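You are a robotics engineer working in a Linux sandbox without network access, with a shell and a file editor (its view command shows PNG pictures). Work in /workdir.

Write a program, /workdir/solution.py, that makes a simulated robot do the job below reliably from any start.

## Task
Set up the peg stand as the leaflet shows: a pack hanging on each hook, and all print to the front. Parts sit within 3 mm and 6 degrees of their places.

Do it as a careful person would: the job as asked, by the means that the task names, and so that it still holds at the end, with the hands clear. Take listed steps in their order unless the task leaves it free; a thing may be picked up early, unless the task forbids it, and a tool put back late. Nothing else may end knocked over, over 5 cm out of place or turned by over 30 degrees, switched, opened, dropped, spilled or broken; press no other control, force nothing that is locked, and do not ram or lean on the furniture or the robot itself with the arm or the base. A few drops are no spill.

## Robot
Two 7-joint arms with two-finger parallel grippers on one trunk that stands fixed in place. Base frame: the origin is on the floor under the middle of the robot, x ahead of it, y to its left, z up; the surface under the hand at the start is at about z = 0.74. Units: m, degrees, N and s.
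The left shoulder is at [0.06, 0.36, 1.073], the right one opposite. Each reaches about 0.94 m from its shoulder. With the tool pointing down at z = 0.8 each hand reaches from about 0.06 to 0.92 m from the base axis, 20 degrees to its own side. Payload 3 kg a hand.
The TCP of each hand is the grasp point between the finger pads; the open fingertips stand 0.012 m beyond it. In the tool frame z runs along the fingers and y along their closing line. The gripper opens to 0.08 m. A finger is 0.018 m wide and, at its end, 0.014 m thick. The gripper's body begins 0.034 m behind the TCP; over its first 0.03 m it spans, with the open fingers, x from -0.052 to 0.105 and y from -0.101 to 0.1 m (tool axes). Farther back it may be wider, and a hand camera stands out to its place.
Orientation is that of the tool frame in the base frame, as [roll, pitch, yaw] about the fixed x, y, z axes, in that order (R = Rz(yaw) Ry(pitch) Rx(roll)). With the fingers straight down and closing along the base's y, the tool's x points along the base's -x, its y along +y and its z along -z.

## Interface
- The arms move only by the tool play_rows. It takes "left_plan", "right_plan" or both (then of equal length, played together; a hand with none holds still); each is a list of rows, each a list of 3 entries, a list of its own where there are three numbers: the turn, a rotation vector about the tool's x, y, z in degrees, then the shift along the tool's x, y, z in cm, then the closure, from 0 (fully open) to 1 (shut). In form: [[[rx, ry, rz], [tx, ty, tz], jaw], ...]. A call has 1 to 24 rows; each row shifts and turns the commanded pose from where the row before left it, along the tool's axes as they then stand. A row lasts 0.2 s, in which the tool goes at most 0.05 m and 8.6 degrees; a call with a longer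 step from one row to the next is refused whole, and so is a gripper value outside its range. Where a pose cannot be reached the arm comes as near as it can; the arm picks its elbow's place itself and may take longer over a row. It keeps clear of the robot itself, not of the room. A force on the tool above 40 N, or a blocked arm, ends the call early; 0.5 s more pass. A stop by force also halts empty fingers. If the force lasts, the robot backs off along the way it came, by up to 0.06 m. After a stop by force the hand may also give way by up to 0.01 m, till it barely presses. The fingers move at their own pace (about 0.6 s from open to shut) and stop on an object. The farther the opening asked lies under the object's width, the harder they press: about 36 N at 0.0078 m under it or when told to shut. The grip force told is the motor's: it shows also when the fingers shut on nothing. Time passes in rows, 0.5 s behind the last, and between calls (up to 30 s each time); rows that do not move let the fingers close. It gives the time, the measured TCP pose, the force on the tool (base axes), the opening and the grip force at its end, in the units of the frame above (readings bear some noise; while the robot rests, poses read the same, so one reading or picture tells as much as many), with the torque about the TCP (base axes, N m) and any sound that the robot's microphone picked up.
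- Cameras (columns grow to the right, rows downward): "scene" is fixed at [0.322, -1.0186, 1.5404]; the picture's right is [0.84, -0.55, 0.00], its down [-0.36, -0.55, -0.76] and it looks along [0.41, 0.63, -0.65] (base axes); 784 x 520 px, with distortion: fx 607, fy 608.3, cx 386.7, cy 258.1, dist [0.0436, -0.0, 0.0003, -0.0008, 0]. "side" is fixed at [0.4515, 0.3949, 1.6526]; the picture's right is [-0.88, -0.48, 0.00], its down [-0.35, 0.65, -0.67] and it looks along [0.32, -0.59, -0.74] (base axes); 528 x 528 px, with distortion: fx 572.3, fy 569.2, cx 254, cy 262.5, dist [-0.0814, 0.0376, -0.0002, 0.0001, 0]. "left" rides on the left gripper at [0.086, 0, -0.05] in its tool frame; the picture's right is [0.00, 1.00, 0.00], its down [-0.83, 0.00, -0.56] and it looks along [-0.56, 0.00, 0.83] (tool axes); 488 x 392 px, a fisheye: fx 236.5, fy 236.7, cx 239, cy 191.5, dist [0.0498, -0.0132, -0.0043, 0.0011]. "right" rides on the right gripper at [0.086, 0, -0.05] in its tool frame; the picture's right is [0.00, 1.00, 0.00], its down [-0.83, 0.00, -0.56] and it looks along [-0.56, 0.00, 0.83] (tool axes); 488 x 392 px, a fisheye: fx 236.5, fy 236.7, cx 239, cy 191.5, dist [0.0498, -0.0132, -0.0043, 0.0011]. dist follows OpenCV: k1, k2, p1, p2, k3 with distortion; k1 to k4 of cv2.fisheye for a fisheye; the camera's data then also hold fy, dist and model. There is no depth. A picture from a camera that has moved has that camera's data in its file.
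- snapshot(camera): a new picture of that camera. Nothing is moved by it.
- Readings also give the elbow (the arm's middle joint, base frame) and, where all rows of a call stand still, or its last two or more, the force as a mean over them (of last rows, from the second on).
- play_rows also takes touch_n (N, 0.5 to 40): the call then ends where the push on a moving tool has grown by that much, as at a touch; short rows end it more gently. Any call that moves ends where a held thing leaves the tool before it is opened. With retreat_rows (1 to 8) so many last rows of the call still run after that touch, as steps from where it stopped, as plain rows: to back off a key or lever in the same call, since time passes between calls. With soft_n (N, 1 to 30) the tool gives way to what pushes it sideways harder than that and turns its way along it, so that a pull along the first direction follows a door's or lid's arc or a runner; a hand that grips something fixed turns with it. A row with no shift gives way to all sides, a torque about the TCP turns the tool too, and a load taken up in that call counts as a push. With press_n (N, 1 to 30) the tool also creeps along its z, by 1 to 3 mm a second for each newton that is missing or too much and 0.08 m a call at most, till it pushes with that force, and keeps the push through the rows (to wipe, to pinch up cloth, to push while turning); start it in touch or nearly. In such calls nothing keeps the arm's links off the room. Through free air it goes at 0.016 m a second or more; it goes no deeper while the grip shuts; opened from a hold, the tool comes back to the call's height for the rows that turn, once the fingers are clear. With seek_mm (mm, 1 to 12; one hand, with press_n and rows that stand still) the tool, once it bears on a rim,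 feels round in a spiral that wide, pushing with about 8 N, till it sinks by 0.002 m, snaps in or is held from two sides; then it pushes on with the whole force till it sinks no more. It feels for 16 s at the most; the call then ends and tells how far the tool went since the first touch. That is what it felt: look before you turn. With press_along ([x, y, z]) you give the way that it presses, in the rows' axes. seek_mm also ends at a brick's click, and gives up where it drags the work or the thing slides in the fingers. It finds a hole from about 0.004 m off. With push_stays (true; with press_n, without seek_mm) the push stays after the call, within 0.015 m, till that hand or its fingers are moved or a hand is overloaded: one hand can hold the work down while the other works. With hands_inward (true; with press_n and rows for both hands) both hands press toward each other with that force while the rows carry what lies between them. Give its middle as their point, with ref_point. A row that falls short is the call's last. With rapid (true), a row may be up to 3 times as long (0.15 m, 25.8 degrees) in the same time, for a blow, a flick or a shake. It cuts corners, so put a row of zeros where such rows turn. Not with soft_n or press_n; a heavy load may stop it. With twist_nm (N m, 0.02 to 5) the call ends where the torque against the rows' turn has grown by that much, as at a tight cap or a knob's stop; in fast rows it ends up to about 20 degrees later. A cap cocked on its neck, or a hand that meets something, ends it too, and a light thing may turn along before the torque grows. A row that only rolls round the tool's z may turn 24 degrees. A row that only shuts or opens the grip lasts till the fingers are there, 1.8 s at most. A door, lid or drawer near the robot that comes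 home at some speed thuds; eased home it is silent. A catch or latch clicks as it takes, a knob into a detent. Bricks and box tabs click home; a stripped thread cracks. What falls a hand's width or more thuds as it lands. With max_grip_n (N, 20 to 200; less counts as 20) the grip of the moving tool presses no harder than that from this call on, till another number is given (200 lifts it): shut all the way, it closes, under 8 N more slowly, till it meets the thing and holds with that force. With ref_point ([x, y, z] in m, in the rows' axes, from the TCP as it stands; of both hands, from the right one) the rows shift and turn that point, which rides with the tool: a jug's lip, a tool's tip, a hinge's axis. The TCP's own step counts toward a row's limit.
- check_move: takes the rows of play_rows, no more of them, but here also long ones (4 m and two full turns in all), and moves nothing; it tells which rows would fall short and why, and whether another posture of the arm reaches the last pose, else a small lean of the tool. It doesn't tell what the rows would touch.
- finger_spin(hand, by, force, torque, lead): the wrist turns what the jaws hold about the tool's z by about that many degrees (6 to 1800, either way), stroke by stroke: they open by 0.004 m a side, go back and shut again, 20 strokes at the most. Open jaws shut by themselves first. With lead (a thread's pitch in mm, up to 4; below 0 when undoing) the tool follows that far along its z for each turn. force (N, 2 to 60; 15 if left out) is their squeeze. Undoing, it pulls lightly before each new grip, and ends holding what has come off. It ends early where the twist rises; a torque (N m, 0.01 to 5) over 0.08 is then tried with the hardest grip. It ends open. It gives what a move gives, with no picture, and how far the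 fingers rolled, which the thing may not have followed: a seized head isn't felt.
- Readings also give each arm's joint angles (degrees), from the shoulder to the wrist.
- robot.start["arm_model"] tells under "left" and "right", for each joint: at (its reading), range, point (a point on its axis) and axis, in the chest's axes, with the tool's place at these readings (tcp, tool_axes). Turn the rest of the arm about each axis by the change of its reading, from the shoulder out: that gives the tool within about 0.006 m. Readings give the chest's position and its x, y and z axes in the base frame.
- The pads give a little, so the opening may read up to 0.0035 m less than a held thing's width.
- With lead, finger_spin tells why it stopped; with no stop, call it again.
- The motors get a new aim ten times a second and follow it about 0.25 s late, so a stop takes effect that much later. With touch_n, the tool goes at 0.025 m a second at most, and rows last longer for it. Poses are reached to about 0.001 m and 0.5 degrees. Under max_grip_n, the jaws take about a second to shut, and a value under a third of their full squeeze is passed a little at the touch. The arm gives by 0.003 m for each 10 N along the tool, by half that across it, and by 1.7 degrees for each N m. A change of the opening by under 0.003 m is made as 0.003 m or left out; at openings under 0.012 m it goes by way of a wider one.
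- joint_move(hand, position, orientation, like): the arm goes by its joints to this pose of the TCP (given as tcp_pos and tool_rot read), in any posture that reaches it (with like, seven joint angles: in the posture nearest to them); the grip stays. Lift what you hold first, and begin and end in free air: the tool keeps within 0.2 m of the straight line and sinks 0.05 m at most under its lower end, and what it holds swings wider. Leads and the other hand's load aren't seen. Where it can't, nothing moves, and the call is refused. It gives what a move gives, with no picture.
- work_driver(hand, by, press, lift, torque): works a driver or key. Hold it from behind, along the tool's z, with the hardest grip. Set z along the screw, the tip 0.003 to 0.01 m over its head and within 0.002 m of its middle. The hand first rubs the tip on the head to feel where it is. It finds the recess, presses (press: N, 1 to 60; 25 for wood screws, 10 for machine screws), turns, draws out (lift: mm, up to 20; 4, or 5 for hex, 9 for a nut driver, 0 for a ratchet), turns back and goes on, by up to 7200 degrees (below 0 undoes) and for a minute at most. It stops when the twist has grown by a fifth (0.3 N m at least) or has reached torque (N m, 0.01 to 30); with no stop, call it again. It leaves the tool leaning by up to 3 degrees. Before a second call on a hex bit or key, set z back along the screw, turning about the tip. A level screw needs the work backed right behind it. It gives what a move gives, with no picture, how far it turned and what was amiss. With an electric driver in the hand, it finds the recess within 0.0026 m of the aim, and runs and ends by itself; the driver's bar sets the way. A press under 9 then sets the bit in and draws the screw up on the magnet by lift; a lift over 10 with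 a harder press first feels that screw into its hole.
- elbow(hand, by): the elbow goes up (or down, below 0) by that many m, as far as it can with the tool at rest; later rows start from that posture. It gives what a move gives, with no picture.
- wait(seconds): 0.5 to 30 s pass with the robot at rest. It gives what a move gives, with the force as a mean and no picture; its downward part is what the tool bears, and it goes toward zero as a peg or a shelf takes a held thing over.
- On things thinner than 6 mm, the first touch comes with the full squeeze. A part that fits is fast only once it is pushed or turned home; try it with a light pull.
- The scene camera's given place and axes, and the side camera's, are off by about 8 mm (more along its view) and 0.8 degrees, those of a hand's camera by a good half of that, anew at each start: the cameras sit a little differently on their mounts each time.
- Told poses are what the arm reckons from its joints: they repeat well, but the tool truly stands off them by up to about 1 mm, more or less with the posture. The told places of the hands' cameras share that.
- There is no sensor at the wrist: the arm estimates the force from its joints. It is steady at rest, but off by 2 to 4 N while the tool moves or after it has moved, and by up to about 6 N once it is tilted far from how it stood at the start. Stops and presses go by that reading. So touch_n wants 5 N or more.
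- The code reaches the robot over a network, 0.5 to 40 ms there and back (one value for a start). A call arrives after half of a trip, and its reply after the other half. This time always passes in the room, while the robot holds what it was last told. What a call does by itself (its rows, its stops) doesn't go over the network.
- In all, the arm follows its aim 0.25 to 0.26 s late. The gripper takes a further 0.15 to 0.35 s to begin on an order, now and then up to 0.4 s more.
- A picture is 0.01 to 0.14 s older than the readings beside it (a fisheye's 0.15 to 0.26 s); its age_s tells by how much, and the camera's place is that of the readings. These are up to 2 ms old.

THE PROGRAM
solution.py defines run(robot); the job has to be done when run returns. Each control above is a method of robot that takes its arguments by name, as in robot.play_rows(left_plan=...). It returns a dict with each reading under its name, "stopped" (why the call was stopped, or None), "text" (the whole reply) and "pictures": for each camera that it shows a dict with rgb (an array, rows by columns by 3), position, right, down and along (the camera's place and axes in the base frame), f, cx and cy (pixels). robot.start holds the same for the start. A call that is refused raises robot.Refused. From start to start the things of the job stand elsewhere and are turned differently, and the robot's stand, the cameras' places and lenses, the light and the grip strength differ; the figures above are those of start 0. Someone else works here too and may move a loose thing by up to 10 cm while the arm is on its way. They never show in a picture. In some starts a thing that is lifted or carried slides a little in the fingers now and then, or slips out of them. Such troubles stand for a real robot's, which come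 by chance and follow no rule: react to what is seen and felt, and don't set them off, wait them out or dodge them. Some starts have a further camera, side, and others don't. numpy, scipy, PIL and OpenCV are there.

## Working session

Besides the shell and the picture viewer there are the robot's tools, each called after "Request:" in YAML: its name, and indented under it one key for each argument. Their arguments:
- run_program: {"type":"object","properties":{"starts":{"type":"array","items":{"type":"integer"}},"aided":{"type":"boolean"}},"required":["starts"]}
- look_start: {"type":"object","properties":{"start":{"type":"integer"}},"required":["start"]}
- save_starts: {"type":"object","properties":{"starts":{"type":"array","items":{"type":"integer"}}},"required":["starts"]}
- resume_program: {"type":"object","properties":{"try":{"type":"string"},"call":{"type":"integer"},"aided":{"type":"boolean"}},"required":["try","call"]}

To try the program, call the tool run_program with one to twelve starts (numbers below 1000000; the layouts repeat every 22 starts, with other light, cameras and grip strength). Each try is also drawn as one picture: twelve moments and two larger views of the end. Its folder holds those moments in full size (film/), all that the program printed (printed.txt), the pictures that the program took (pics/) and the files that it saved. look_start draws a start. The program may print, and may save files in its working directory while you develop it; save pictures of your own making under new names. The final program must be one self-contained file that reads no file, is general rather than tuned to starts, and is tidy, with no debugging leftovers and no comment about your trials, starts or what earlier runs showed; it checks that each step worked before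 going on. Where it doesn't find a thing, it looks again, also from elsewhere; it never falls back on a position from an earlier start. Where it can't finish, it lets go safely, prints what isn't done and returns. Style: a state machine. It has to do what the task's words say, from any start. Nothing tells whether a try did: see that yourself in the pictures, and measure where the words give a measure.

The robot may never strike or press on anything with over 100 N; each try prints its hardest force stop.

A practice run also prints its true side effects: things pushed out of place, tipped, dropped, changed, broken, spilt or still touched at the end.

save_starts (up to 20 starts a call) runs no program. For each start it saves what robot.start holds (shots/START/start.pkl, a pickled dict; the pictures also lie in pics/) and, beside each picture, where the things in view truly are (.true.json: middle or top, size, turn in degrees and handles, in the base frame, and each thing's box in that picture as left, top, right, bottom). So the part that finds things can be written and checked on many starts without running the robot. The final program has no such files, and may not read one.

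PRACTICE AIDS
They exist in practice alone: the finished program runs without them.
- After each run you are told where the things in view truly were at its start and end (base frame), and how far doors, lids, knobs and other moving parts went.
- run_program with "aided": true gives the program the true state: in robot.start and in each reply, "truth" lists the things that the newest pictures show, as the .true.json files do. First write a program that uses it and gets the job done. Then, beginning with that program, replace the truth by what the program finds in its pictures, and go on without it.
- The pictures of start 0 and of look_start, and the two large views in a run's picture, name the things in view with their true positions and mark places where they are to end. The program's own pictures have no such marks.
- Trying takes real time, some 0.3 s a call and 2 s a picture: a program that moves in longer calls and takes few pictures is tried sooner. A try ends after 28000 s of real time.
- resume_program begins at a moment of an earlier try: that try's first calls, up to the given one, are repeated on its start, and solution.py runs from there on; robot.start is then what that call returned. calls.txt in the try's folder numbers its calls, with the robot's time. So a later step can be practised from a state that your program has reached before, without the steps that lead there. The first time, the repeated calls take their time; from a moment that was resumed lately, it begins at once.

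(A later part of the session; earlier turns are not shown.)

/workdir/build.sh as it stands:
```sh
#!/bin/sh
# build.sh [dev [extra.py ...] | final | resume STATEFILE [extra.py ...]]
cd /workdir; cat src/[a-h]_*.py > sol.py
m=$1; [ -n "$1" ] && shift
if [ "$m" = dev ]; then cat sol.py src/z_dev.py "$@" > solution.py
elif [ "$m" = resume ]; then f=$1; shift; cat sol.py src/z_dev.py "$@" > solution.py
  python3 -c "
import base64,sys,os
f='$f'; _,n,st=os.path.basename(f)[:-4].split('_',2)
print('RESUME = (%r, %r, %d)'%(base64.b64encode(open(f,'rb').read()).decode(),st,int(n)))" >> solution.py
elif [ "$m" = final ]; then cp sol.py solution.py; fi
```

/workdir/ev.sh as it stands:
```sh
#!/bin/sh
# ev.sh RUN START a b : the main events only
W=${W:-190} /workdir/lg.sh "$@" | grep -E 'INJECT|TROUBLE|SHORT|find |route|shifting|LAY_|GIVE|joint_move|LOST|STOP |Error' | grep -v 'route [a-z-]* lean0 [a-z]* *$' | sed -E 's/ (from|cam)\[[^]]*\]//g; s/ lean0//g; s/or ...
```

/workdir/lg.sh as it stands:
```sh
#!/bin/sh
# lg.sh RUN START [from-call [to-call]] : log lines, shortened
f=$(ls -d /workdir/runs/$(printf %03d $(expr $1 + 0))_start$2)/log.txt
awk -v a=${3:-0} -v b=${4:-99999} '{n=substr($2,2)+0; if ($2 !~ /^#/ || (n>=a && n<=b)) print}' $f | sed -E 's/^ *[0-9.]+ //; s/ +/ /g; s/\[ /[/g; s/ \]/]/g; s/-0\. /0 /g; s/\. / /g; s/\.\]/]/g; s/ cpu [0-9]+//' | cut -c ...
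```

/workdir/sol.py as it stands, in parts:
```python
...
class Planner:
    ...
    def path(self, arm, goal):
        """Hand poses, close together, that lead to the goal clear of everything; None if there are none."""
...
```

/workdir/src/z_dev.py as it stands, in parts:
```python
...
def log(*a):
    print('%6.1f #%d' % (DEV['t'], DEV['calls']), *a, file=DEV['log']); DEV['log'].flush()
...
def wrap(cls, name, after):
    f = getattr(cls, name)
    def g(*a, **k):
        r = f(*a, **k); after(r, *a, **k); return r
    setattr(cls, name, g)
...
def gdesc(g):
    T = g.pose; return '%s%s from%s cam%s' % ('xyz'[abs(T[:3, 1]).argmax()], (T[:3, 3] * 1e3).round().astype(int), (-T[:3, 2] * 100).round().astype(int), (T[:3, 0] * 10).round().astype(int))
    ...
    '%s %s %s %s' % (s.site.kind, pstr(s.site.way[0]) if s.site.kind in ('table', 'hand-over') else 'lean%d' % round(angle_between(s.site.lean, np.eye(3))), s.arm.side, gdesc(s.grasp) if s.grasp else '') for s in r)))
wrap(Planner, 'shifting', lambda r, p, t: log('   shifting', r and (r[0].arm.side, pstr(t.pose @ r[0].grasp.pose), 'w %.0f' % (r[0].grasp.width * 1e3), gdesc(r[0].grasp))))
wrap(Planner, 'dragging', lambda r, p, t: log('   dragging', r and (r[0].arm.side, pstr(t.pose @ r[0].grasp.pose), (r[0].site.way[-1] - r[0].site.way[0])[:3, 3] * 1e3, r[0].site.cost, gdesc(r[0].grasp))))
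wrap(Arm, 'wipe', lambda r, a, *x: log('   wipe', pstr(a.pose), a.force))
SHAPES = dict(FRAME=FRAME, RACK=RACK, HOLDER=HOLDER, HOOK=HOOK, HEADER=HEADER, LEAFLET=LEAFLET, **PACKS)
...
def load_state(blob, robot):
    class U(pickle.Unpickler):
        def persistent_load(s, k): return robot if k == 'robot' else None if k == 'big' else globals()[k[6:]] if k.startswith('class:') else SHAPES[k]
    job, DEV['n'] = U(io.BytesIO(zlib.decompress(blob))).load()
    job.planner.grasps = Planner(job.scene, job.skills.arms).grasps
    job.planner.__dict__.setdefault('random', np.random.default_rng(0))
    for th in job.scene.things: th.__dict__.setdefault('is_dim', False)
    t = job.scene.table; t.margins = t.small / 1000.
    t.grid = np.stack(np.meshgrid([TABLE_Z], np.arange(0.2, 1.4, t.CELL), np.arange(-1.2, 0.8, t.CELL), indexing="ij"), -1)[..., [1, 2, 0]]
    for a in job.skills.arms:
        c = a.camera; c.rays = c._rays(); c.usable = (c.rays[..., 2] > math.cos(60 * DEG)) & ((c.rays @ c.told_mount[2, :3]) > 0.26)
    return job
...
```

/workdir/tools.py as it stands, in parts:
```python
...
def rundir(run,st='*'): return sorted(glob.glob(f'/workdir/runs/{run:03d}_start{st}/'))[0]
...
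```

```bash
cd /workdir && python - <<'E'
import sys; sys.path.insert(0,'/workdir'); from ed import *
sub('z_dev.py',"lambda r, p, t: log('   shifting', r and","lambda r, p, t, *w: log('   shifting', [x.name for x in w], r and")
sub('z_dev.py',"    for th in job.scene.things: th.__dict__","    job.planner.__dict__.setdefault('tight_spots', [])\n    for th in job.scene.things: th.__dict__")
sub('z_dev.py',"wrap(Arm, 'wipe',","wrap(Planner, 'clearing', lambda r, p, t: log('   shifting: clearing', r and (r[0].name, r[1].arm.side, gdesc(r[1].grasp))))\nwrap(Arm, 'wipe',")
E
ls runs/042_start133/state_015*; ./build.sh resume runs/042_start133/state_0152_plan.bin; sed -n 150,156p runs/042_start133/calls.txt | cut -c1-150
```

```text
runs/042_start133/state_0152_choose.bin
runs/042_start133/state_0152_plan.bin
runs/042_start133/state_0152_recover.bin
runs/042_start133/state_0158_choose.bin
runs/042_start133/state_0158_plan.bin
runs/042_start133/state_0158_recover.bin
150 240.3 s play_rows
151 241.1 s play_rows
152 241.1 s snapshot
153 251.7 s play_rows
154 252.4 s play_rows
155 252.4 s snapshot
156 256.1 s play_rows
```

Request:
resume_program:
  try: "042_start133"
  call: 152
  aided: true

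```text
start 133: the program ran to its end; ended at 879 s after 417 calls; force stops 0; side effects: none; picture: runs/043_start133/film.png
truly, at the start (base frame, m): display hook middle [0.68, 0.215, 0.785], turned -90.0 degrees; pack of hair pins middle [0.662, -0.374, 0.793], turned 126.0 degrees; display hook middle [0.68, 0.15, 0.785], turned -90.0 degrees; pack of hair ties middle [0.639, -0.136, 0.793], turned -110.0 degrees; display hook middle [0.68, 0.085, 0.785], turned -90.0 degrees; pack of hair clips middle [0.812, -0.442, 0.793], turned 36.0 degrees; header board middle [0.845, 0.18, 0.781], turned -90.0 degrees; peg stand frame middle [0.76, -0.15, 0.848], turned -90.0 degrees
truly, at the end (base frame, m): display hook middle [0.77, -0.065, 0.899], turned -90.0 degrees; pack of hair pins middle [0.765, -0.065, 0.839], turned -90.0 degrees; display hook middle [0.77, -0.15, 0.899], turned -90.0 degrees; pack of hair ties middle [0.765, -0.15, 0.839], turned -90.0 degrees; display hook middle [0.77, -0.235, 0.899], turned -90.0 degrees; pack of hair clips middle [0.765, -0.235, 0.839], turned -90.0 degrees; header board middle [0.8, -0.15, 0.975], turned -90.0 degrees
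The stand is set up.
```

```bash
cd /workdir; ./ev.sh 043 133 | head -24 | cut -c1-200; ./build.sh resume runs/042_start136/state_0212_plan.bin
```

```text
#152 route NONE
#152 shifting [] None
#152 shifting ['header', 'red pack', 'blue pack', 'hook'] ('left', '(0.756 -0.136 0.790)[180 34 165]', 'w 2', 'y[-30 0 -24]')
#152 shifting ['header', 'red pack', 'blue pack'] ('left', '(0.756 -0.136 0.790)[180 34 165]', 'w 2', 'y[-30 0 -24]')
#152 shifting ['red pack', 'blue pack'] ('left', '(0.756 -0.136 0.790)[180 34 165]', 'w 2', 'y[-30 0 -24]')
#152 shifting ['blue pack'] ('left', '(0.756 -0.136 0.790)[180 34 165]', 'w 2', 'y[-30 0 -24]')
#152 shifting [] None
#152 shifting: clearing ('blue pack', 'left', 'y[-6 0 81]')
#170 LAY_ASIDE ('blue pack', None)
#175 LOST blue pack (0.628 0.369 0.741)[0.2 0.2 115.2]
#185 find blue pack [43, 44, 45] [1.49, 1.49, 1.42] (0.629 0.369 0.740)[0.1 0.1 115.1] ERR [0 0.4 0.1] yaw 0.1 tilt 0.1/0
#185 route NONE
#185 shifting [] ('left', '(0.756 -0.136 0.790)[180 34 165]', 'w 2', 'y[-30 0 -24]')
#202 LAY_ASIDE ('hook', 1)
#206 LOST hook (0.603 0.113 0.748)[131 89.7 29.7]
#216 find hook [49, 50, 51] [1.62, 1.62, 1.62] (0.604 0.114 0.747)[6.9 89.9 -94.3] ERR [0.2 0.3 0] yaw 6.7 tilt 89.9/90
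#216 route o R y[-9 0 17] | rack R x[0 -6 22] | bar R 
#232 route rack R x[0 -6 22] | bar R 
#261 route o R x[0 -6 22] | bar R 
#308 route o R x[0 -9 22] | bar R 
#360 route o R y[-5 0 82] | prong R 
#406 route o L y[-7 0 81] | prong L 
#448 route o R y[-1 0 80] | prong R 
#490 route o L x[0 50 66] | HO (0.625 0.030 0.825)[0 0 0] R x[0 -70 64] | posts R 
```

Request:
resume_program:
  try: "042_start136"
  call: 212
  aided: true

```text
start 136: the program ran to its end; ended at 1504 s after 677 calls; force stops 0; side effects: none; picture: runs/044_start136/film.png
truly, at the start (base frame, m): display hook middle [0.68, 0.065, 0.785], turned -90.0 degrees; pack of hair pins middle [0.669, -0.555, 0.793], turned 117.0 degrees; display hook middle [0.68, 0.0, 0.785], turned -90.0 degrees; pack of hair ties middle [0.807, -0.551, 0.793], turned 17.0 degrees; display hook middle [0.68, -0.065, 0.785], turned -90.0 degrees; pack of hair clips middle [0.637, -0.329, 0.793], turned -2.0 degrees; header board middle [0.845, 0.03, 0.781], turned -90.0 degrees; peg stand frame middle [0.76, -0.3, 0.848], turned -90.0 degrees
truly, at the end (base frame, m): display hook middle [0.771, -0.299, 0.899], turned -91.0 degrees; pack of hair pins middle [0.768, -0.216, 0.839], turned -91.0 degrees; display hook middle [0.772, -0.215, 0.899], turned -91.0 degrees; pack of hair ties middle [0.766, -0.3, 0.839], turned -91.0 degrees; display hook middle [0.77, -0.385, 0.899], turned -91.0 degrees; pack of hair clips middle [0.766, -0.385, 0.839], turned -91.0 degrees; header board middle [0.802, -0.3, 0.975], turned -91.0 degrees
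PUT: the left arm was stopped: stopped in row 17 (right hand): the held thing left the tool; the commanded pose is now the measured one
RECOVER: the hook slipped out of the fingers
PICK: the hook slipped out of the fingers
PUT: the hook slipped out of the fingers
The stand is set up.
```

```bash
cd /workdir && ./ev.sh 044 136 | grep -v "shifting \['" | cut -c1-190 | head -50; W=170 ./lg.sh 044 136 | grep -E "measure frame" | awk '{print $1,$(NF-13),$(NF-12),$(NF-11),$(NF-10),$(NF-9),$(NF-8),$(NF-7)}' | head -0; W=170 ./lg.sh 044 136 | grep -E "feel .* True|F \[[^]]*[0-9]{2}\." | head -20
```

```text
#212 route NONE
#212 shifting [] None
#212 shifting [] None
#212 shifting: clearing ('yellow pack', 'right', 'y[5 0 82]')
#227 LAY_ASIDE ('yellow pack', None)
#231 LOST yellow pack (0.603 -0.694 0.741)[0 -0.2 -2.6]
#241 find yellow pack [54, 55, 56] [1.73, 1.73, 1.72] (0.602 -0.695 0.740)[-0.1 0.1 -2.5] ERR [-0.1 0.5 0.5] yaw -0.5 tilt 0.1/0
#241 route NONE
#241 shifting [] ('right', '(0.759 -0.303 0.798)[-180 -65 -45]', 'w 2', 'y[-38 -1 -25]')
#257 LAY_ASIDE ('hook', 1)
#261 LOST hook (0.611 0.077 0.748)[-79.2 89.3 -91.6]
#272 find hook [60, 61, 62] [1.68, 1.67, 1.67] (0.612 0.077 0.747)[36.5 89.8 26.9] ERR [0.1 -0.6 0.4] yaw 35.9 tilt 89.9/90
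#272 route o R y[-9 0 22] | rack R x[0 -4 21] | bar R 
#289 route rack R x[0 -4 21] | bar R 
#318 route o R x[0 -4 21] | bar R 
#337 STOP L  17 (right hand): the held thing L the tool F [-0.6, 0.1, -2.4] ['heard: thud']
#337 TROUBLE the L arm was stopped:  17 (right hand): the held thing L the tool
#338 STOP R  2 (right hand): the held thing L the tool F [0.4, 0.5, 0.0] []
#339 LOST hook (0.799 -0.299 0.957)[0.1 -0.2 -0.4]
#339 TROUBLE the hook slipped out of the fingers
#350 find hook [79, 80, 81] [1.75, 0.8, 0.8] (0.748 -0.268 0.763)[90.2 0.4 -169.5] ERR [-0.6 -0.2 -0.7] yaw -81.5 tilt 90.2/90
#350 route NONE
#350 shifting [] ('right', '(0.742 -0.268 0.776)[-180 15 -180]', 'w 40', 'z[5 14 1]')
#367 LAY_ASIDE ('hook', 1)
#371 LOST hook (0.596 0.083 0.750)[90.4 0.5 -125.6]
#381 find hook [85, 86, 87] [1.43] (0.596 0.081 0.750)[90.1 0.1 -125.7] ERR [0.7 -1 0.3] yaw -86.7 tilt 90.1/90
#381 route o R x[0 9 22] | rack R x[0 7 20] | bar R 
#398 route rack R x[0 7 20] | bar R 
#427 route o R x[0 7 20] | bar R 
#474 route o L x[0 -9 22] | rack R x[0 7 20] | bar R 
#491 route rack R x[0 7 20] | bar R 
#521 route o R x[0 7 20] | bar R 
#538 STOP R  11 (right hand): the held thing L the tool F [0.3, 1.0, -1.2] []
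#539 LOST hook (0.709 0.000 0.832)[-0.1 -0.6 179.9]
#539 TROUBLE the hook slipped out of the fingers
#549 find hook [130, 131, 132] [1.71, 1.08] (0.710 -0.001 0.790)[0.1 -0.1 179.6] ERR [0.4 -0.9 1.4] yaw -0.4 tilt 0.1/1
#549 route o R x[0 -7 20] | bar R 
#568 STOP R  2 (right hand): the held thing L the tool F [0.7, 2.1, -0.5] ['heard: thud']
#569 LOST hook (0.664 -0.213 0.952)[0.1 0.3 -1]
#569 TROUBLE the hook slipped out of the fingers
#578 find hook [136, 137, 138] [1.38, 0.96, 0.76] (0.670 -0.414 0.751)[90.7 12.2 173.7] ERR [-0.7 -0.1 0.3] yaw 90.7 tilt 90.7/90
#578 route o R x[0 13 -11] | table (0.633 0.236 0.749)[90 0 120] L x[0 11 22] | rack R x[0 -6 22] from[0 -5
#594 route table (0.633 0.236 0.749)[90 0 120] L x[0 11 22] | rack R x[0 -6 22] | bar R 
#610 route o L x[0 11 22] | rack R x[0 -6 22] | bar R 
#628 route rack R x[0 -6 22] | bar R 
#657 route o R x[0 -6 22] | bar R 
#705 route o R y[-5 0 82] | prong R 
#748 route o lean9 R y[-5 0 82] | prong R 
#792 route o R y[-5 0 82] | prong R 
#833 route o lean15 R x[0 -50 64] | posts R 
#229 feel right True left [-1 -0.2 1 0.1 0 -0] F [0 1 2]
#695 feel right True left [0 -0.1 3.8 -0.2 -0.1 -0] F [-2.2 2.6 0.3]
```

```bash
cd /workdir && python - <<'E'
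import sys; sys.path.insert(0,'/workdir')
from tools import *
last=None
for f in sorted(glob.glob('runs/044_start136/v*.pkl')):
    d=pickle.load(open(f,'rb'))
    for t in d['truth']:
        if t['name']=='peg stand frame':
            k=(tuple(t['centre']),t['yaw'])
            if k!=last: print(f[-8:],k); last=k
E
W=200 ./lg.sh 044 136 241 258
```

```text
v051.pkl ((0.76, -0.3, 0.848), -90.0)
v099.pkl ((0.762, -0.3, 0.848), -91.0)
#241 find yellow pack [54, 55, 56] [1.73, 1.73, 1.72] (0.6028 -0.6955 0.7405)[-0.1 0.1 -2.5] ERR [-0.1 0.5 0.5] yaw -0.5 tilt 0.1/0
#241 CHOOSE ('hook', 1)
#241 PLAN ('hook', 1)
#241 route NONE
#241 dragging None
#241 shifting [] ('right', '(0.7595 -0.3037 0.7984)[-180 -65 -45]', 'w 2', 'y[-38 -1 -25] from[-42 -19 -89] cam[-9 1 4]')
#241 PICK ('hook', 1)
#245 follow hook [57] True [1.7, 1.7] moved [-0.6 -0.4 -1.1 -0.2 0 -0.1] ERR [-1.4 -0.6 -1.9] yaw 2.5 tilt 89.9/90
#249 follow hook [58, 57] True [1.66, 1.67] moved [-0.1 0.1 0.1 -0.4 0.2 -0] ERR [-1.4 -0.3 -1.8] yaw -47.1 tilt 89.7/90
#253 follow hook [59, 58, 57] True [1.76] moved [-0.2 0.3 0.6 -0.1 0.1 0.1] ERR [-1.6 0.1 -1.2] yaw -52.2 tilt 89.6/90
#255 jaws right 0 {'max_grip_n': 20} -> 0.0031 F [-1.2 0.9 1.5]
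#257 PLAN ('hook', 1)
#257 LAY_ASIDE ('hook', 1)
```

```bash
cd /workdir && W=200 ./lg.sh 044 136 427 476 | grep -vE "^#[0-9]+ (CHOOSE|PLAN)"
```

```text
#427 follow hook [99, 100] True [1.36, 1.36] moved [0 -0.4 -1.5 -2.6 0.5 0.5] ERR [-0.9 0.7 1] yaw 0.2 tilt 0.4/1
#427 route origin lean0 right x[0 7 20] from[0 -17 98] cam[0 10 2] | bar lean0 right 
#427 PICK ('hook', 1)
#432 follow hook [101] True [1.7, 1.71] moved [0.1 -0.2 0 -0.2 -0.2 -0.7] ERR [-0.7 0.2 1.1] yaw -0.4 tilt 0.3/1
#436 follow hook [102, 101] True [1.74] moved [0 0.5 -0.4 0.1 0.3 0.1] ERR [-0.8 0.8 0.5] yaw -0.3 tilt 0.5/1
#440 follow hook [103, 102, 101] True [1.65] moved [0 0.7 -0.4 0 0.2 -0] ERR [-0.8 1.4 0] yaw -0.3 tilt 0.7/1
#442 jaws right 0 {'max_grip_n': 200} -> 0.0065 F [-2 1 0.8]
#443 route bar lean0 right 
#443 PUT ('hook', 1)
#447 move left 18 (0.6894 -0.1054 1.0827)[-180 10 120] [0.3 0.2 -1.9 0.1 0 -0] q [14 47 38 58 -24 74 -14]
#451 follow hook [104, 105] True [1.14, 1.15] moved [0.4 0.1 0.5 1.1 0.2 -0.2] ERR [0.5 -1 -0.1] yaw -0.1 tilt 1.3/1
#451 track hook [104, 105] True moved [0.4 0 0.1 0.9 0.1 -0.2] ERR [0.5 -1.1 -0.5] yaw -0.2 tilt 1.2/1
#455 measure frame [106, 107] met 0.67 moved [0.9 0.2 1.1 0 -0.6 -0.7] ERR [-2.1 1.2 1] yaw 0.2 tilt 0.6/0
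#455 follow hook [106, 107] True [1.11, 1.14] moved [0 -0.1 0.1 0.1 0 -0] ERR [0.5 -1.3 -0.4] yaw -0.2 tilt 1.2/1
#455 measure hook [106, 107] met 0.73 moved [0 0 0.1 0 0 -0] ERR [0.7 -1.3 -0.4] yaw -0.4 tilt 1.2/1
#455 measure frame [106, 107] met 0.76 moved [0.9 -0.9 -1.7 0.1 0.8 0] ERR [0.3 0.1 -0.1] yaw 0.2 tilt 0.2/0
#455 track hook [106, 107] True moved [0.2 -0.2 0.1 0.1 0 -0.2] ERR [0.7 -1.3 -0.4] yaw -0.4 tilt 1.2/1
#461 follow hook [108, 109] True [1.04, 1.03] moved [-0.1 0.1 -0.2 0.1 0 0.3] ERR [0.8 -1.4 -0.3] yaw 0.4 tilt 0.2/1
#461 measure hook [108, 109] met 0.71 moved [0 0.1 -0.3 -0.1 -0.1 0] ERR [1.1 -1.3 -0.5] yaw 0.2 tilt 0.1/1
#461 measure frame [108, 109] met 0.73 moved [0 -0.2 0.1 0 0 0] ERR [0.4 -0.2 0.7] yaw 0.2 tilt 0.1/0
#461 track hook [108, 109] True moved [0.1 0.1 -0.4 0 -0.1 0.1] ERR [1.1 -1.3 -0.5] yaw 0.2 tilt 0.1/1
#468 follow hook [110, 111] True [0.87, 0.85] moved [-0.2 0.1 0.5 -0.1 0 0.1] ERR [0.7 -0.6 -0.6] yaw 0.2 tilt 0.0/1
#468 track hook [110, 111] True moved [0.2 -0.1 0.1 -0.1 0 -0] ERR [1.2 -0.7 -1] yaw 0.2 tilt 0.0/1
#470 CHECK ('hook', 1)
#474 follow hook [112, 113] True [1.13, 1.11] moved [-0.2 -0.3 -1.6 0.6 -0.5 -0.3] ERR [1.1 -1.8 -1.8] yaw -0.2 tilt 0.8/0
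#474 measure hook [112, 113] met 0.71 moved [-0.3 0.8 1 0 -0.1 0.4] ERR [0.8 -1.2 -0.9] yaw 0.2 tilt 0.9/0
#474 measure frame [112, 113] met 0.79 moved [-0.1 0.1 -0.5 0 0 -0.1] ERR [0.3 -0.1 0.2] yaw 0.1 tilt 0.1/0
#474 route origin lean0 left x[0 -9 22] from[0 -64 77] cam[0 -8 -6] | rack lean0 right x[0 7 20] from[0 -17 98] cam[0 10 2] | bar lean0 right 
#474 PICK ('hook', 0)
```

```bash
cd /workdir && python - <<'E'
import sys; sys.path.insert(0,'/workdir')
from tools import *
import sol as S
for k in range(84,101):
    d=pickle.load(open('runs/044_start136/v%03d.pkl'%k,'rb'))
    print(k,d['side'],d['hand'][:3,3].round(3).tolist(),[(tuple(t['centre']),t['yaw']) for t in d['truth'] if t['name']=='peg stand frame'])
E
W=200 ./lg.sh 044 136 396 427 | grep -vE "^#[0-9]+ (CHOOSE|PLAN)" | cut -c1-170
```

```text
84 right [0.744, -0.267, 0.777] [((0.76, -0.3, 0.848), -90.0)]
85 left [0.517, 0.09, 0.915] []
86 left [0.626, 0.168, 0.915] []
87 left [0.684, 0.046, 0.915] [((0.76, -0.3, 0.848), -90.0)]
88 right [0.54, 0.123, 0.798] []
89 right [0.561, 0.106, 0.776] []
90 right [0.576, 0.095, 0.759] [((0.76, -0.3, 0.848), -90.0)]
91 right [0.71, -0.009, 0.854] [((0.76, -0.3, 0.848), -90.0)]
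92 left [0.511, 0.083, 0.964] [((0.76, -0.3, 0.848), -90.0)]
93 right [0.71, -0.009, 0.854] [((0.76, -0.3, 0.848), -90.0)]
94 left [0.511, 0.083, 0.964] [((0.76, -0.3, 0.848), -90.0)]
95 right [0.712, -0.009, 0.838] [((0.76, -0.3, 0.848), -90.0)]
96 left [0.511, 0.083, 0.964] [((0.76, -0.3, 0.848), -90.0)]
97 right [0.71, -0.01, 0.813] [((0.76, -0.3, 0.848), -90.0)]
98 left [0.511, 0.083, 0.965] [((0.76, -0.3, 0.848), -90.0)]
99 right [0.71, -0.05, 0.855] [((0.762, -0.3, 0.848), -91.0)]
100 left [0.511, 0.083, 0.965] [((0.762, -0.3, 0.848), -91.0)]
#397 jaws right 0 {'max_grip_n': 200} -> 0.0065 F [0.1 -0.3 1.7]
#398 route rack lean0 right x[0 7 20] from[0 -17 98] cam[0 10 2] | bar lean0 right 
#398 PUT ('hook', 1)
#404 follow hook [91, 92] True [1.28, 1.42] moved [-0.3 -0.3 -0.1 -1.7 -0.2 -0.2] ERR [-0.5 -0.4 -0.1] yaw 0.0 tilt 1.8/1
#404 track hook [91, 92] True moved [-0.3 -0.2 -0.2 -1.4 -0.2 -0.2] ERR [-0.5 -0.3 -0.2] yaw -0.0 tilt 1.5/1
#408 measure rack [93, 94] met 0.72 moved [-0.5 1.8 0.1 0 0.2 -0.3] 
#408 follow hook [93, 94] True [1.27, 1.4] moved [0 0.1 0 -0.8 -0.1 -0] ERR [-0.6 -0.2 -0.2] yaw -0.0 tilt 2.3/1
#408 measure hook [93, 94] met 0.75 moved [-0.1 0.2 -0.1 -0.4 -0.1 -0.1] ERR [-0.8 -0.2 -0.2] yaw -0.2 tilt 2.6/1
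#408 measure rack [93, 94] met 0.73 moved [0 -0.3 0 0 0.1 -0] 
#408 track hook [93, 94] True moved [-0.3 0.3 -0.2 -1.2 -0.2 -0.2] ERR [-0.8 -0.2 -0.2] yaw -0.2 tilt 2.6/1
#414 follow hook [95, 96] True [1.24, 1.32] moved [0.2 0.2 0 -0.2 0.2 0.2] ERR [-1.3 -0.7 0.1] yaw 0.0 tilt 0.1/3
#414 measure hook [95, 96] met 0.79 moved [-0.1 0.1 -0.1 -0.1 0 0] ERR [-1.7 -0.6 0.1] yaw -0.1 tilt 0.2/3
#414 measure rack [95, 96] met 0.68 moved [0.1 -0.1 0.1 0 -0.1 0] 
#414 track hook [95, 96] True moved [-0.2 0.4 -0.1 -0.4 0.1 0.1] ERR [-1.7 -0.6 0.1] yaw -0.1 tilt 0.2/3
#417 feel right False left [0 0.3 1.9 0.2 -0.1 0] F [-2.7 1.5 4.9]
#421 follow hook [97, 98] True [0.92, 1.12] moved [0.3 1.2 0.8 2.1 0.2 0.1] ERR [-0.3 1.2 0.7] yaw -0.1 tilt 2.4/3
#421 track hook [97, 98] True moved [-0.2 1.1 0.8 2.4 0.1 -0] ERR [-0.8 1.1 0.8] yaw -0.3 tilt 2.7/3
#423 feel right False left [-0.7 2.1 -0.2 -0.1 -0.4 0.1] F [-4.2 5.7 0.2]
#423 CHECK ('hook', 1)
#427 follow hook [99, 100] True [1.36, 1.36] moved [0 -0.4 -1.5 -2.6 0.5 0.5] ERR [-0.9 0.7 1] yaw 0.2 tilt 0.4/1
#427 route origin lean0 right x[0 7 20] from[0 -17 98] cam[0 10 2] | bar lean0 right 
#427 PICK ('hook', 1)
```

```bash
cd /workdir && ./build.sh && cp sol.py bak/final_d.py && sed -i 's/^CHANCE = dict([^)]*)/CHANCE = dict(hook=0.0, pack=0.7, header=1.0)/' src/x_inject.py && ./build.sh dev src/x_inject.py && grep -n "^CHANCE" solution.py
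```

```text
2612:CHANCE = dict(hook=0.0, pack=0.7, header=1.0); STOP_AFTER = None; SEED = 0
```

Request:
run_program:
  starts: [154,156,157,159,160,162,163,165]
  aided: true

```text
start 154: the program ran to its end; ended at 1331 s after 776 calls; force stops 0; side effects: none; picture: runs/045_start154/film.png
truly, at the start (base frame, m): display hook middle [0.68, 0.065, 0.785], turned -90.0 degrees; pack of hair pins middle [0.715, -0.726, 0.793], turned 155.0 degrees; display hook middle [0.68, 0.0, 0.785], turned -90.0 degrees; pack of hair ties middle [0.612, -0.349, 0.793], turned 72.0 degrees; display hook middle [0.68, -0.065, 0.785], turned -90.0 degrees; pack of hair clips middle [0.688, -0.574, 0.793], turned 31.0 degrees; header board middle [0.845, 0.03, 0.781], turned -90.0 degrees; peg stand frame middle [0.76, -0.3, 0.848], turned -90.0 degrees
truly, at the end (base frame, m): display hook middle [0.77, -0.216, 0.899], turned -90.0 degrees; pack of hair pins middle [0.765, -0.216, 0.839], turned -90.0 degrees; display hook middle [0.77, -0.3, 0.899], turned -90.0 degrees; pack of hair ties middle [0.766, -0.3, 0.839], turned -90.0 degrees; display hook middle [0.77, -0.385, 0.899], turned -90.0 degrees; pack of hair clips middle [0.766, -0.385, 0.839], turned -90.0 degrees; header board middle [0.8, -0.3, 0.975], turned -90.0 degrees
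PUT: the red pack slipped out of the fingers
PUT: the right arm can't get to where it is needed
PUT: the right arm can't get to where it is needed
PUT: the right arm can't get to where it is needed
PICK: the red pack is not where it was
PUT: the blue pack slipped out of the fingers
PUT: the yellow pack slipped out of the fingers
PUT: the header slipped out of the fingers
HAND_OVER: the header is the wrong way round in the hand
PUT: the header is the wrong way round in the hand
The stand is set up.

start 156: the program ran to its end; ended at 951 s after 611 calls; force stops 0; side effects: none; picture: runs/045_start156/film.png
truly, at the start (base frame, m): display hook middle [0.68, 0.065, 0.785], turned -90.0 degrees; pack of hair pins middle [0.65, -0.561, 0.793], turned 9.0 degrees; display hook middle [0.68, 0.0, 0.785], turned -90.0 degrees; pack of hair ties middle [0.565, -0.737, 0.793], turned -123.0 degrees; display hook middle [0.68, -0.065, 0.785], turned -90.0 degrees; pack of hair clips middle [0.654, -0.625, 0.793], turned -23.0 degrees; header board middle [0.845, 0.03, 0.781], turned -90.0 degrees; peg stand frame middle [0.76, -0.3, 0.848], turned -90.0 degrees
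truly, at the end (base frame, m): display hook middle [0.77, -0.3, 0.899], turned -90.0 degrees; pack of hair pins middle [0.765, -0.215, 0.839], turned -90.0 degrees; display hook middle [0.77, -0.385, 0.899], turned -90.0 degrees; pack of hair ties middle [0.765, -0.301, 0.839], turned -90.0 degrees; display hook middle [0.77, -0.215, 0.899], turned -90.0 degrees; pack of hair clips middle [0.765, -0.385, 0.839], turned -90.0 degrees; header board middle [0.8, -0.3, 0.975], turned -90.0 degrees
PUT: the hook slipped out of the fingers
PUT: the blue pack slipped out of the fingers
PUT: the yellow pack slipped out of the fingers
PUT: the header slipped out of the fingers
The stand is set up.

start 157: the program ran to its end; ended at 1230 s after 725 calls; force stops 0; side effects: none; picture: runs/045_start157/film.png
truly, at the start (base frame, m): display hook middle [0.68, 0.115, 0.785], turned -90.0 degrees; pack of hair pins middle [0.646, -0.611, 0.793], turned 96.0 degrees; display hook middle [0.68, 0.05, 0.785], turned -90.0 degrees; pack of hair ties middle [0.71, -0.507, 0.793], turned -129.0 degrees; display hook middle [0.68, -0.015, 0.785], turned -90.0 degrees; pack of hair clips middle [0.587, -0.475, 0.793], turned -23.0 degrees; header board middle [0.845, 0.08, 0.781], turned -90.0 degrees; peg stand frame middle [0.76, -0.25, 0.848], turned -90.0 degrees
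truly, at the end (base frame, m): display hook middle [0.77, -0.165, 0.899], turned -90.0 degrees; pack of hair pins middle [0.764, -0.165, 0.839], turned -90.0 degrees; display hook middle [0.77, -0.25, 0.899], turned -90.0 degrees; pack of hair ties middle [0.765, -0.25, 0.839], turned -90.0 degrees; display hook middle [0.77, -0.334, 0.899], turned -90.0 degrees; pack of hair clips middle [0.765, -0.334, 0.839], turned -90.0 degrees; header board middle [0.802, -0.25, 0.975], turned -90.0 degrees
PUT: the red pack slipped out of the fingers
PUT: the red pack slipped out of the fingers
PICK: the right arm can't get to where it is needed
PUT: the blue pack slipped out of the fingers
PUT: the yellow pack slipped out of the fingers
PUT: the header slipped out of the fingers
PICK: the header has moved
PICK: the header slipped out of the fingers
HAND_OVER: the header slipped out of the fingers
HAND_OVER: the header slipped out of the fingers
The stand is set up.

start 159: the program ran to its end; ended at 1850 s after 1079 calls; force stops 0; side effects: none; picture: runs/045_start159/film.png
truly, at the start (base frame, m): display hook middle [0.68, 0.115, 0.785], turned -90.0 degrees; pack of hair pins middle [0.731, -0.783, 0.793], turned -157.0 degrees; display hook middle [0.68, 0.05, 0.785], turned -90.0 degrees; pack of hair ties middle [0.6, -0.489, 0.793], turned -150.0 degrees; display hook middle [0.68, -0.015, 0.785], turned -90.0 degrees; pack of hair clips middle [0.77, -0.531, 0.793], turned 116.0 degrees; header board middle [0.845, 0.08, 0.781], turned -90.0 degrees; peg stand frame middle [0.76, -0.25, 0.848], turned -90.0 degrees
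truly, at the end (base frame, m): display hook middle [0.926, -0.324, 0.899], turned -152.0 degrees; pack of hair pins middle [0.916, -0.306, 0.839], turned -152.0 degrees; display hook middle [0.852, -0.364, 0.899], turned -152.0 degrees; pack of hair ties middle [0.847, -0.355, 0.839], turned -152.0 degrees; display hook middle [0.777, -0.404, 0.9], turned -152.0 degrees; pack of hair clips middle [0.61, -0.501, 0.793], turned 45.0 degrees; header board middle [0.845, 0.08, 0.781], turned -90.0 degrees
PUT: the red pack slipped out of the fingers
PUT: the yellow pack slipped out of the fingers
PUT: the yellow pack is the wrong way round in the hand
RECOVER: the yellow pack is the wrong way round in the hand
PUT: something has been moved
PICK: the hook is not where it was
PICK: the hook is not where it was
PICK: the hook is not where it was
PICK: the fingers met something on the way to the hook
PICK: the hook is not where it was
PICK: the hook is not where it was
PUT: something has been moved
PUT: the frame has moved
PUT: the frame has moved
PICK: something has been moved
Not in place: hook, red pack, blue pack, yellow pack, header

start 160: the program ran to its end; ended at 1171 s after 730 calls; force stops 0; side effects: none; picture: runs/045_start160/film.png
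truly, at the start (base frame, m): display hook middle [0.68, 0.115, 0.785], turned -90.0 degrees; pack of hair pins middle [0.787, -0.565, 0.793], turned -45.0 degrees; display hook middle [0.68, 0.05, 0.785], turned -90.0 degrees; pack of hair ties middle [0.773, -0.684, 0.793], turned -175.0 degrees; display hook middle [0.68, -0.015, 0.785], turned -90.0 degrees; pack of hair clips middle [0.611, -0.417, 0.793], turned -54.0 degrees; header board middle [0.845, 0.08, 0.781], turned -90.0 degrees; peg stand frame middle [0.76, -0.25, 0.848], turned -90.0 degrees
truly, at the end (base frame, m): display hook middle [0.77, -0.165, 0.899], turned -90.0 degrees; pack of hair pins middle [0.765, -0.165, 0.839], turned -90.0 degrees; display hook middle [0.77, -0.25, 0.899], turned -90.0 degrees; pack of hair ties middle [0.765, -0.25, 0.839], turned -90.0 degrees; display hook middle [0.77, -0.334, 0.899], turned -90.0 degrees; pack of hair clips middle [0.765, -0.335, 0.839], turned -90.0 degrees; header board middle [0.8, -0.25, 0.975], turned -90.0 degrees
PUT: the red pack slipped out of the fingers
PUT: the blue pack slipped out of the fingers
PUT: the yellow pack slipped out of the fingers
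PICK: the yellow pack is not where it was
PUT: the header slipped out of the fingers
The stand is set up.

start 162: the program ran to its end; ended at 1076 s after 657 calls; force stops 0; side effects: none; picture: runs/045_start162/film.png
truly, at the start (base frame, m): display hook middle [0.68, 0.215, 0.785], turned -90.0 degrees; pack of hair pins middle [0.804, -0.52, 0.793], turned -131.0 degrees; display hook middle [0.68, 0.15, 0.785], turned -90.0 degrees; pack of hair ties middle [0.616, -0.091, 0.793], turned -146.0 degrees; display hook middle [0.68, 0.085, 0.785], turned -90.0 degrees; pack of hair clips middle [0.881, -0.31, 0.793], turned 105.0 degrees; header board middle [0.845, 0.18, 0.781], turned -90.0 degrees; peg stand frame middle [0.76, -0.15, 0.848], turned -90.0 degrees
truly, at the end (base frame, m): display hook middle [0.77, -0.066, 0.899], turned -90.0 degrees; pack of hair pins middle [0.765, -0.066, 0.839], turned -90.0 degrees; display hook middle [0.77, -0.15, 0.899], turned -90.0 degrees; pack of hair ties middle [0.765, -0.15, 0.839], turned -90.0 degrees; display hook middle [0.77, -0.234, 0.899], turned -90.0 degrees; pack of hair clips middle [0.765, -0.234, 0.839], turned -90.0 degrees; header board middle [0.8, -0.15, 0.975], turned -90.0 degrees
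PUT: the red pack slipped out of the fingers
PUT: the blue pack slipped out of the fingers
PUT: the yellow pack slipped out of the fingers
HAND_OVER: the header slipped out of the fingers
PICK: the header has moved
PICK: the header has moved
PICK: the header slipped out of the fingers
PICK: the header has moved
PICK: the header has moved
PUT: the header slipped out of the fingers
The stand is set up.

start 163: the program ran to its end; ended at 932 s after 594 calls; force stops 0; side effects: none; picture: runs/045_start163/film.png
truly, at the start (base frame, m): display hook middle [0.68, 0.115, 0.785], turned -90.0 degrees; pack of hair pins middle [0.726, -0.688, 0.793], turned 149.0 degrees; display hook middle [0.68, 0.05, 0.785], turned -90.0 degrees; pack of hair ties middle [0.726, -0.481, 0.793], turned 107.0 degrees; display hook middle [0.68, -0.015, 0.785], turned -90.0 degrees; pack of hair clips middle [0.651, -0.611, 0.793], turned -151.0 degrees; header board middle [0.845, 0.08, 0.781], turned -90.0 degrees; peg stand frame middle [0.76, -0.25, 0.848], turned -90.0 degrees
truly, at the end (base frame, m): display hook middle [0.77, -0.165, 0.899], turned -90.0 degrees; pack of hair pins middle [0.764, -0.165, 0.839], turned -90.0 degrees; display hook middle [0.77, -0.251, 0.899], turned -90.0 degrees; pack of hair ties middle [0.766, -0.251, 0.839], turned -90.0 degrees; display hook middle [0.77, -0.334, 0.899], turned -90.0 degrees; pack of hair clips middle [0.765, -0.334, 0.839], turned -90.0 degrees; header board middle [0.798, -0.25, 0.975], turned -90.0 degrees
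PUT: the red pack slipped out of the fingers
PUT: the blue pack slipped out of the fingers
PICK: the left arm can't get to where it is needed
PUT: the yellow pack slipped out of the fingers
PUT: the header slipped out of the fingers
The stand is set up.

start 165: the program ran to its end; ended at 987 s after 625 calls; force stops 1, the hardest at 40 N; side effects: none; picture: runs/045_start165/film.png
truly, at the start (base frame, m): display hook middle [0.68, 0.115, 0.785], turned -90.0 degrees; pack of hair pins middle [0.736, -0.46, 0.793], turned 40.0 degrees; display hook middle [0.68, 0.05, 0.785], turned -90.0 degrees; pack of hair ties middle [0.716, -0.715, 0.793], turned -17.0 degrees; display hook middle [0.68, -0.015, 0.785], turned -90.0 degrees; pack of hair clips middle [0.81, -0.527, 0.793], turned -163.0 degrees; header board middle [0.845, 0.08, 0.781], turned -90.0 degrees; peg stand frame middle [0.76, -0.25, 0.848], turned -90.0 degrees
truly, at the end (base frame, m): display hook middle [0.77, -0.165, 0.899], turned -90.0 degrees; pack of hair pins middle [0.765, -0.165, 0.839], turned -91.0 degrees; display hook middle [0.77, -0.251, 0.899], turned -90.0 degrees; pack of hair ties middle [0.764, -0.251, 0.839], turned -90.0 degrees; display hook middle [0.77, -0.335, 0.899], turned -90.0 degrees; pack of hair clips middle [0.765, -0.335, 0.839], turned -90.0 degrees; header board middle [0.8, -0.25, 0.975], turned -90.0 degrees
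PUT: the red pack slipped out of the fingers
PUT: the red pack slipped out of the fingers
PUT: the blue pack slipped out of the fingers
PUT: the yellow pack slipped out of the fingers
HAND_OVER: the header slipped out of the fingers
The stand is set up.
```

```bash
cd /workdir; ./ev.sh 045 159 300 | grep -v "shifting \['" | cut -c1-200 | head -48; cat > framemv.py <<'E'
import sys; sys.path.insert(0,'/workdir')
from tools import *
last=None
for f in sorted(glob.glob(rundir(int(sys.argv[1]),sys.argv[2])+'v*.pkl')):
    d=pickle.load(open(f,'rb'))
    for t in d['truth']:
        if t['name']=='peg stand frame':
            k=(tuple(t['centre']),t['yaw'])
            if k!=last: print(f[-8:],d['side'],d['hand'][:3,3].round(3).tolist(),k); last=k
E
python framemv.py 45 159
```

```text
#303 LOST yellow pack (0.717 -0.517 0.800)[0 0.3 -154.6]
#303 TROUBLE the yellow pack slipped out of the fingers
#313 find yellow pack [81, 82, 83] [1.85, 1.84, 1.84] (0.717 -0.517 0.740)[-0.1 0.2 -155.2] ERR [-0.2 0.2 0.2] yaw -0.2 tilt 0.2/0
#313 route o R y[-5 0 82] | prong R 
#345 TROUBLE the yellow pack is the wrong way round in the hand
#354 TROUBLE the yellow pack is the wrong way round in the hand
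#371 LOST red pack (0.767 -0.164 0.787)[-0.2 -1.2 0.2]
#371 LOST blue pack (0.766 -0.249 0.786)[-0.1 -1 0.2]
#371 LOST hook (0.800 -0.335 0.906)[0.3 -0.3 -0.2]
#371 LOST hook (0.800 -0.249 0.906)[-0.7 0.1 -0.1]
#371 LOST hook (0.800 -0.164 0.907)[-0.7 0.2 0.3]
#371 TROUBLE something has been moved
#371 LAY_ASIDE ('yellow pack', 2)
#377 LOST yellow pack (0.610 -0.499 0.741)[-0.1 -0.9 134.7]
#388 find red pack [99, 100, 101] [1.44, 0.65, 0.56] None 
#388 find blue pack [99, 100, 101] [0.63, 0.59, 0.58] None 
#388 find yellow pack [99, 100, 101] [1.59] (0.610 -0.501 0.739)[0.2 0 134.7] ERR [0.2 0.1 -0.1] yaw -0.3 tilt 0.2/0
#388 find hook [99, 100, 101] [1.24, 1.24, 1.13] DIM (1.160 -0.368 0.749)[-90 0 -21.2] ERR [200.4 -48.3 -149.1] yaw 46.8 tilt 90.0/1
#388 find hook [99, 100, 101] [] None 
#388 find hook [99, 100, 101] [] None 
#397 find red pack [102, 103, 104] [0.99, 0.85, 0.82] DIM (0.939 -0.283 0.745)[3 -4.2 -67.6] ERR [13.3 12.6 -40.6] yaw 0.4 tilt 5.2/1
#397 find blue pack [102, 103, 104] [1.5, 1.48, 1.13] DIM (0.855 -0.349 0.754)[-0.3 -12.1 -67.7] ERR [2.2 -0.2 -32.4] yaw 0.3 tilt 12.1/1
#397 find hook [102, 103, 104] [1.41, 1.4, 1.39] (0.923 -0.358 0.747)[-80.1 89.9 -76.5] ERR [-11.7 -45 -121.7] yaw -8.5 tilt 90.0/1
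#397 find hook [102, 103, 104] [1.41, 1.36, 1.36] DIM (1.060 -0.298 0.769)[0.1 0 -171] ERR [159.9 20.7 -134.3] yaw -103.0 tilt 0.1/1
#397 find hook [102, 103, 104] [1.27, 1.05, 1.0] DIM (1.015 -0.321 0.749)[90 0 -66.6] ERR [77.8 22 -149.1] yaw 1.4 tilt 90.0/1
#403 find hook [102, 103, 104, 105, 106] [1.29, 1.09, 1.07] DIM (0.961 -0.344 0.804)[-10.1 -44.6 -149] ERR [46.2 -20.5 -118.8] yaw -81.0 tilt 45.5/1
#410 find hook [102, 103, 104, 105, 106, 107, 108] [0.89, 0.87, 0.83] DIM (0.786 -0.405 0.891)[-176.9 16.7 -67.2] ERR [2.2 -2.2 6.2] yaw 0.8 tilt 163.0/1
#416 find hook [102, 103, 104, 105, 106, 107, 108, 109, 110] [1.04, 0.82, 0.75] DIM (0.785 -0.407 0.910)[-1.9 -10.3 -68.1] ERR [1.8 -2.5 1.2] yaw -0.1 tilt 10.4/1
#423 find red pack [102, 103, 104, 105, 106, 107, 108, 109, 110, 111, 112] [1.31, 0.68, 0.67] None 
#429 find blue pack [102, 103, 104, 105, 106, 107, 108, 109, 110, 111, 112, 113, 114] [1.37, 1.37, 1.2] DIM (0.852 -0.337 0.758)[3.1 -2.6 -78.7] ERR [0 2.9 -28.2] yaw -10.7 tilt 4.0/1
#439 find red pack [115, 116, 117] [1.11, 1.01, 0.86] None 
#439 find hook [115, 116, 117] [1.14, 0.99, 0.99] DIM (0.845 -0.417 0.816)[76.7 -64.4 -30.1] ERR [-14.8 -62.3 -110.1] yaw 37.9 tilt 84.3/1
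#446 find hook [115, 116, 117, 118, 119] [1.17, 1.12, 1.04] DIM (0.863 -0.373 0.901)[-33.2 -54.5 -79.9] ERR [6.6 -14.9 -24.5] yaw -11.9 tilt 61.0/1
#452 find hook [115, 116, 117, 118, 119, 120, 121] [1.06, 0.7, 0.7] DIM (0.861 -0.373 0.908)[-14.3 -36.6 -76.9] ERR [3.5 -7.6 -12.7] yaw -8.9 tilt 38.9/1
#452 route o R x[0 4 21] | bar R 
#456 LOST hook (0.861 -0.373 0.908)[-14.3 -36.6 -76.9]
#456 TROUBLE the hook is not where it was
#466 LOST hook (0.998 -0.359 0.747)[-15.5 90 -9.9]
#466 find red pack [123, 124, 125] [0.98, 0.92, 0.87] None 
#466 find hook [123, 124, 125] [0.92, 0.85, 0.78] None 
#466 find hook [123, 124, 125] [0.83, 0.73, 0.73] None 
#475 find red pack [126, 127, 128] [1.08, 0.87, 0.77] None 
#475 find hook [126, 127, 128] [1.2, 1.2, 1.18] DIM (1.123 -0.516 0.749)[90 0 -8.7] ERR [164.2 -192.7 -149.1] yaw 59.3 tilt 90.0/1
#475 find hook [126, 127, 128] [0.6, 0.58, 0.57] None 
#481 find hook [126, 127, 128, 129, 130] [1.22, 1.19, 1.17] DIM (1.127 -0.517 0.750)[90 0 -3.4] ERR [167.3 -196.8 -149] yaw 64.6 tilt 90.0/1
#491 find red pack [131, 132, 133] [1.15, 1.13, 1.13] DIM (0.914 -0.289 0.743)[1 -4.3 -66.2] ERR [-10.2 7.9 -42.4] yaw 1.8 tilt 4.4/1
#491 find hook [131, 132, 133] [1.06, 0.84] DIM (0.858 -0.372 0.911)[-3.2 -32.6 -76.3] ERR [0.6 -5.3 -8] yaw -8.3 tilt 32.8/1
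#498 find hook [131, 132, 133, 134, 135] [0.67, 0.52] None 
v001.pkl right [0.55, -0.3, 1.07] ((0.76, -0.25, 0.848), -90.0)
v093.pkl right [0.768, -0.336, 0.88] ((0.842, -0.332, 0.848), -161.0)
v095.pkl right [0.761, -0.335, 0.876] ((0.843, -0.335, 0.848), -159.0)
v097.pkl right [0.714, -0.336, 0.876] ((0.846, -0.335, 0.848), -159.0)
v099.pkl right [0.703, -0.112, 0.935] ((0.848, -0.337, 0.848), -158.0)
v176.pkl right [0.705, -0.43, 0.954] ((0.848, -0.338, 0.848), -158.0)
v177.pkl right [0.757, -0.267, 1.013] ((0.849, -0.333, 0.848), -160.0)
v188.pkl right [0.801, -0.334, 0.97] ((0.848, -0.334, 0.848), -160.0)
v213.pkl right [0.791, -0.476, 0.974] ((0.847, -0.355, 0.848), -152.0)
```

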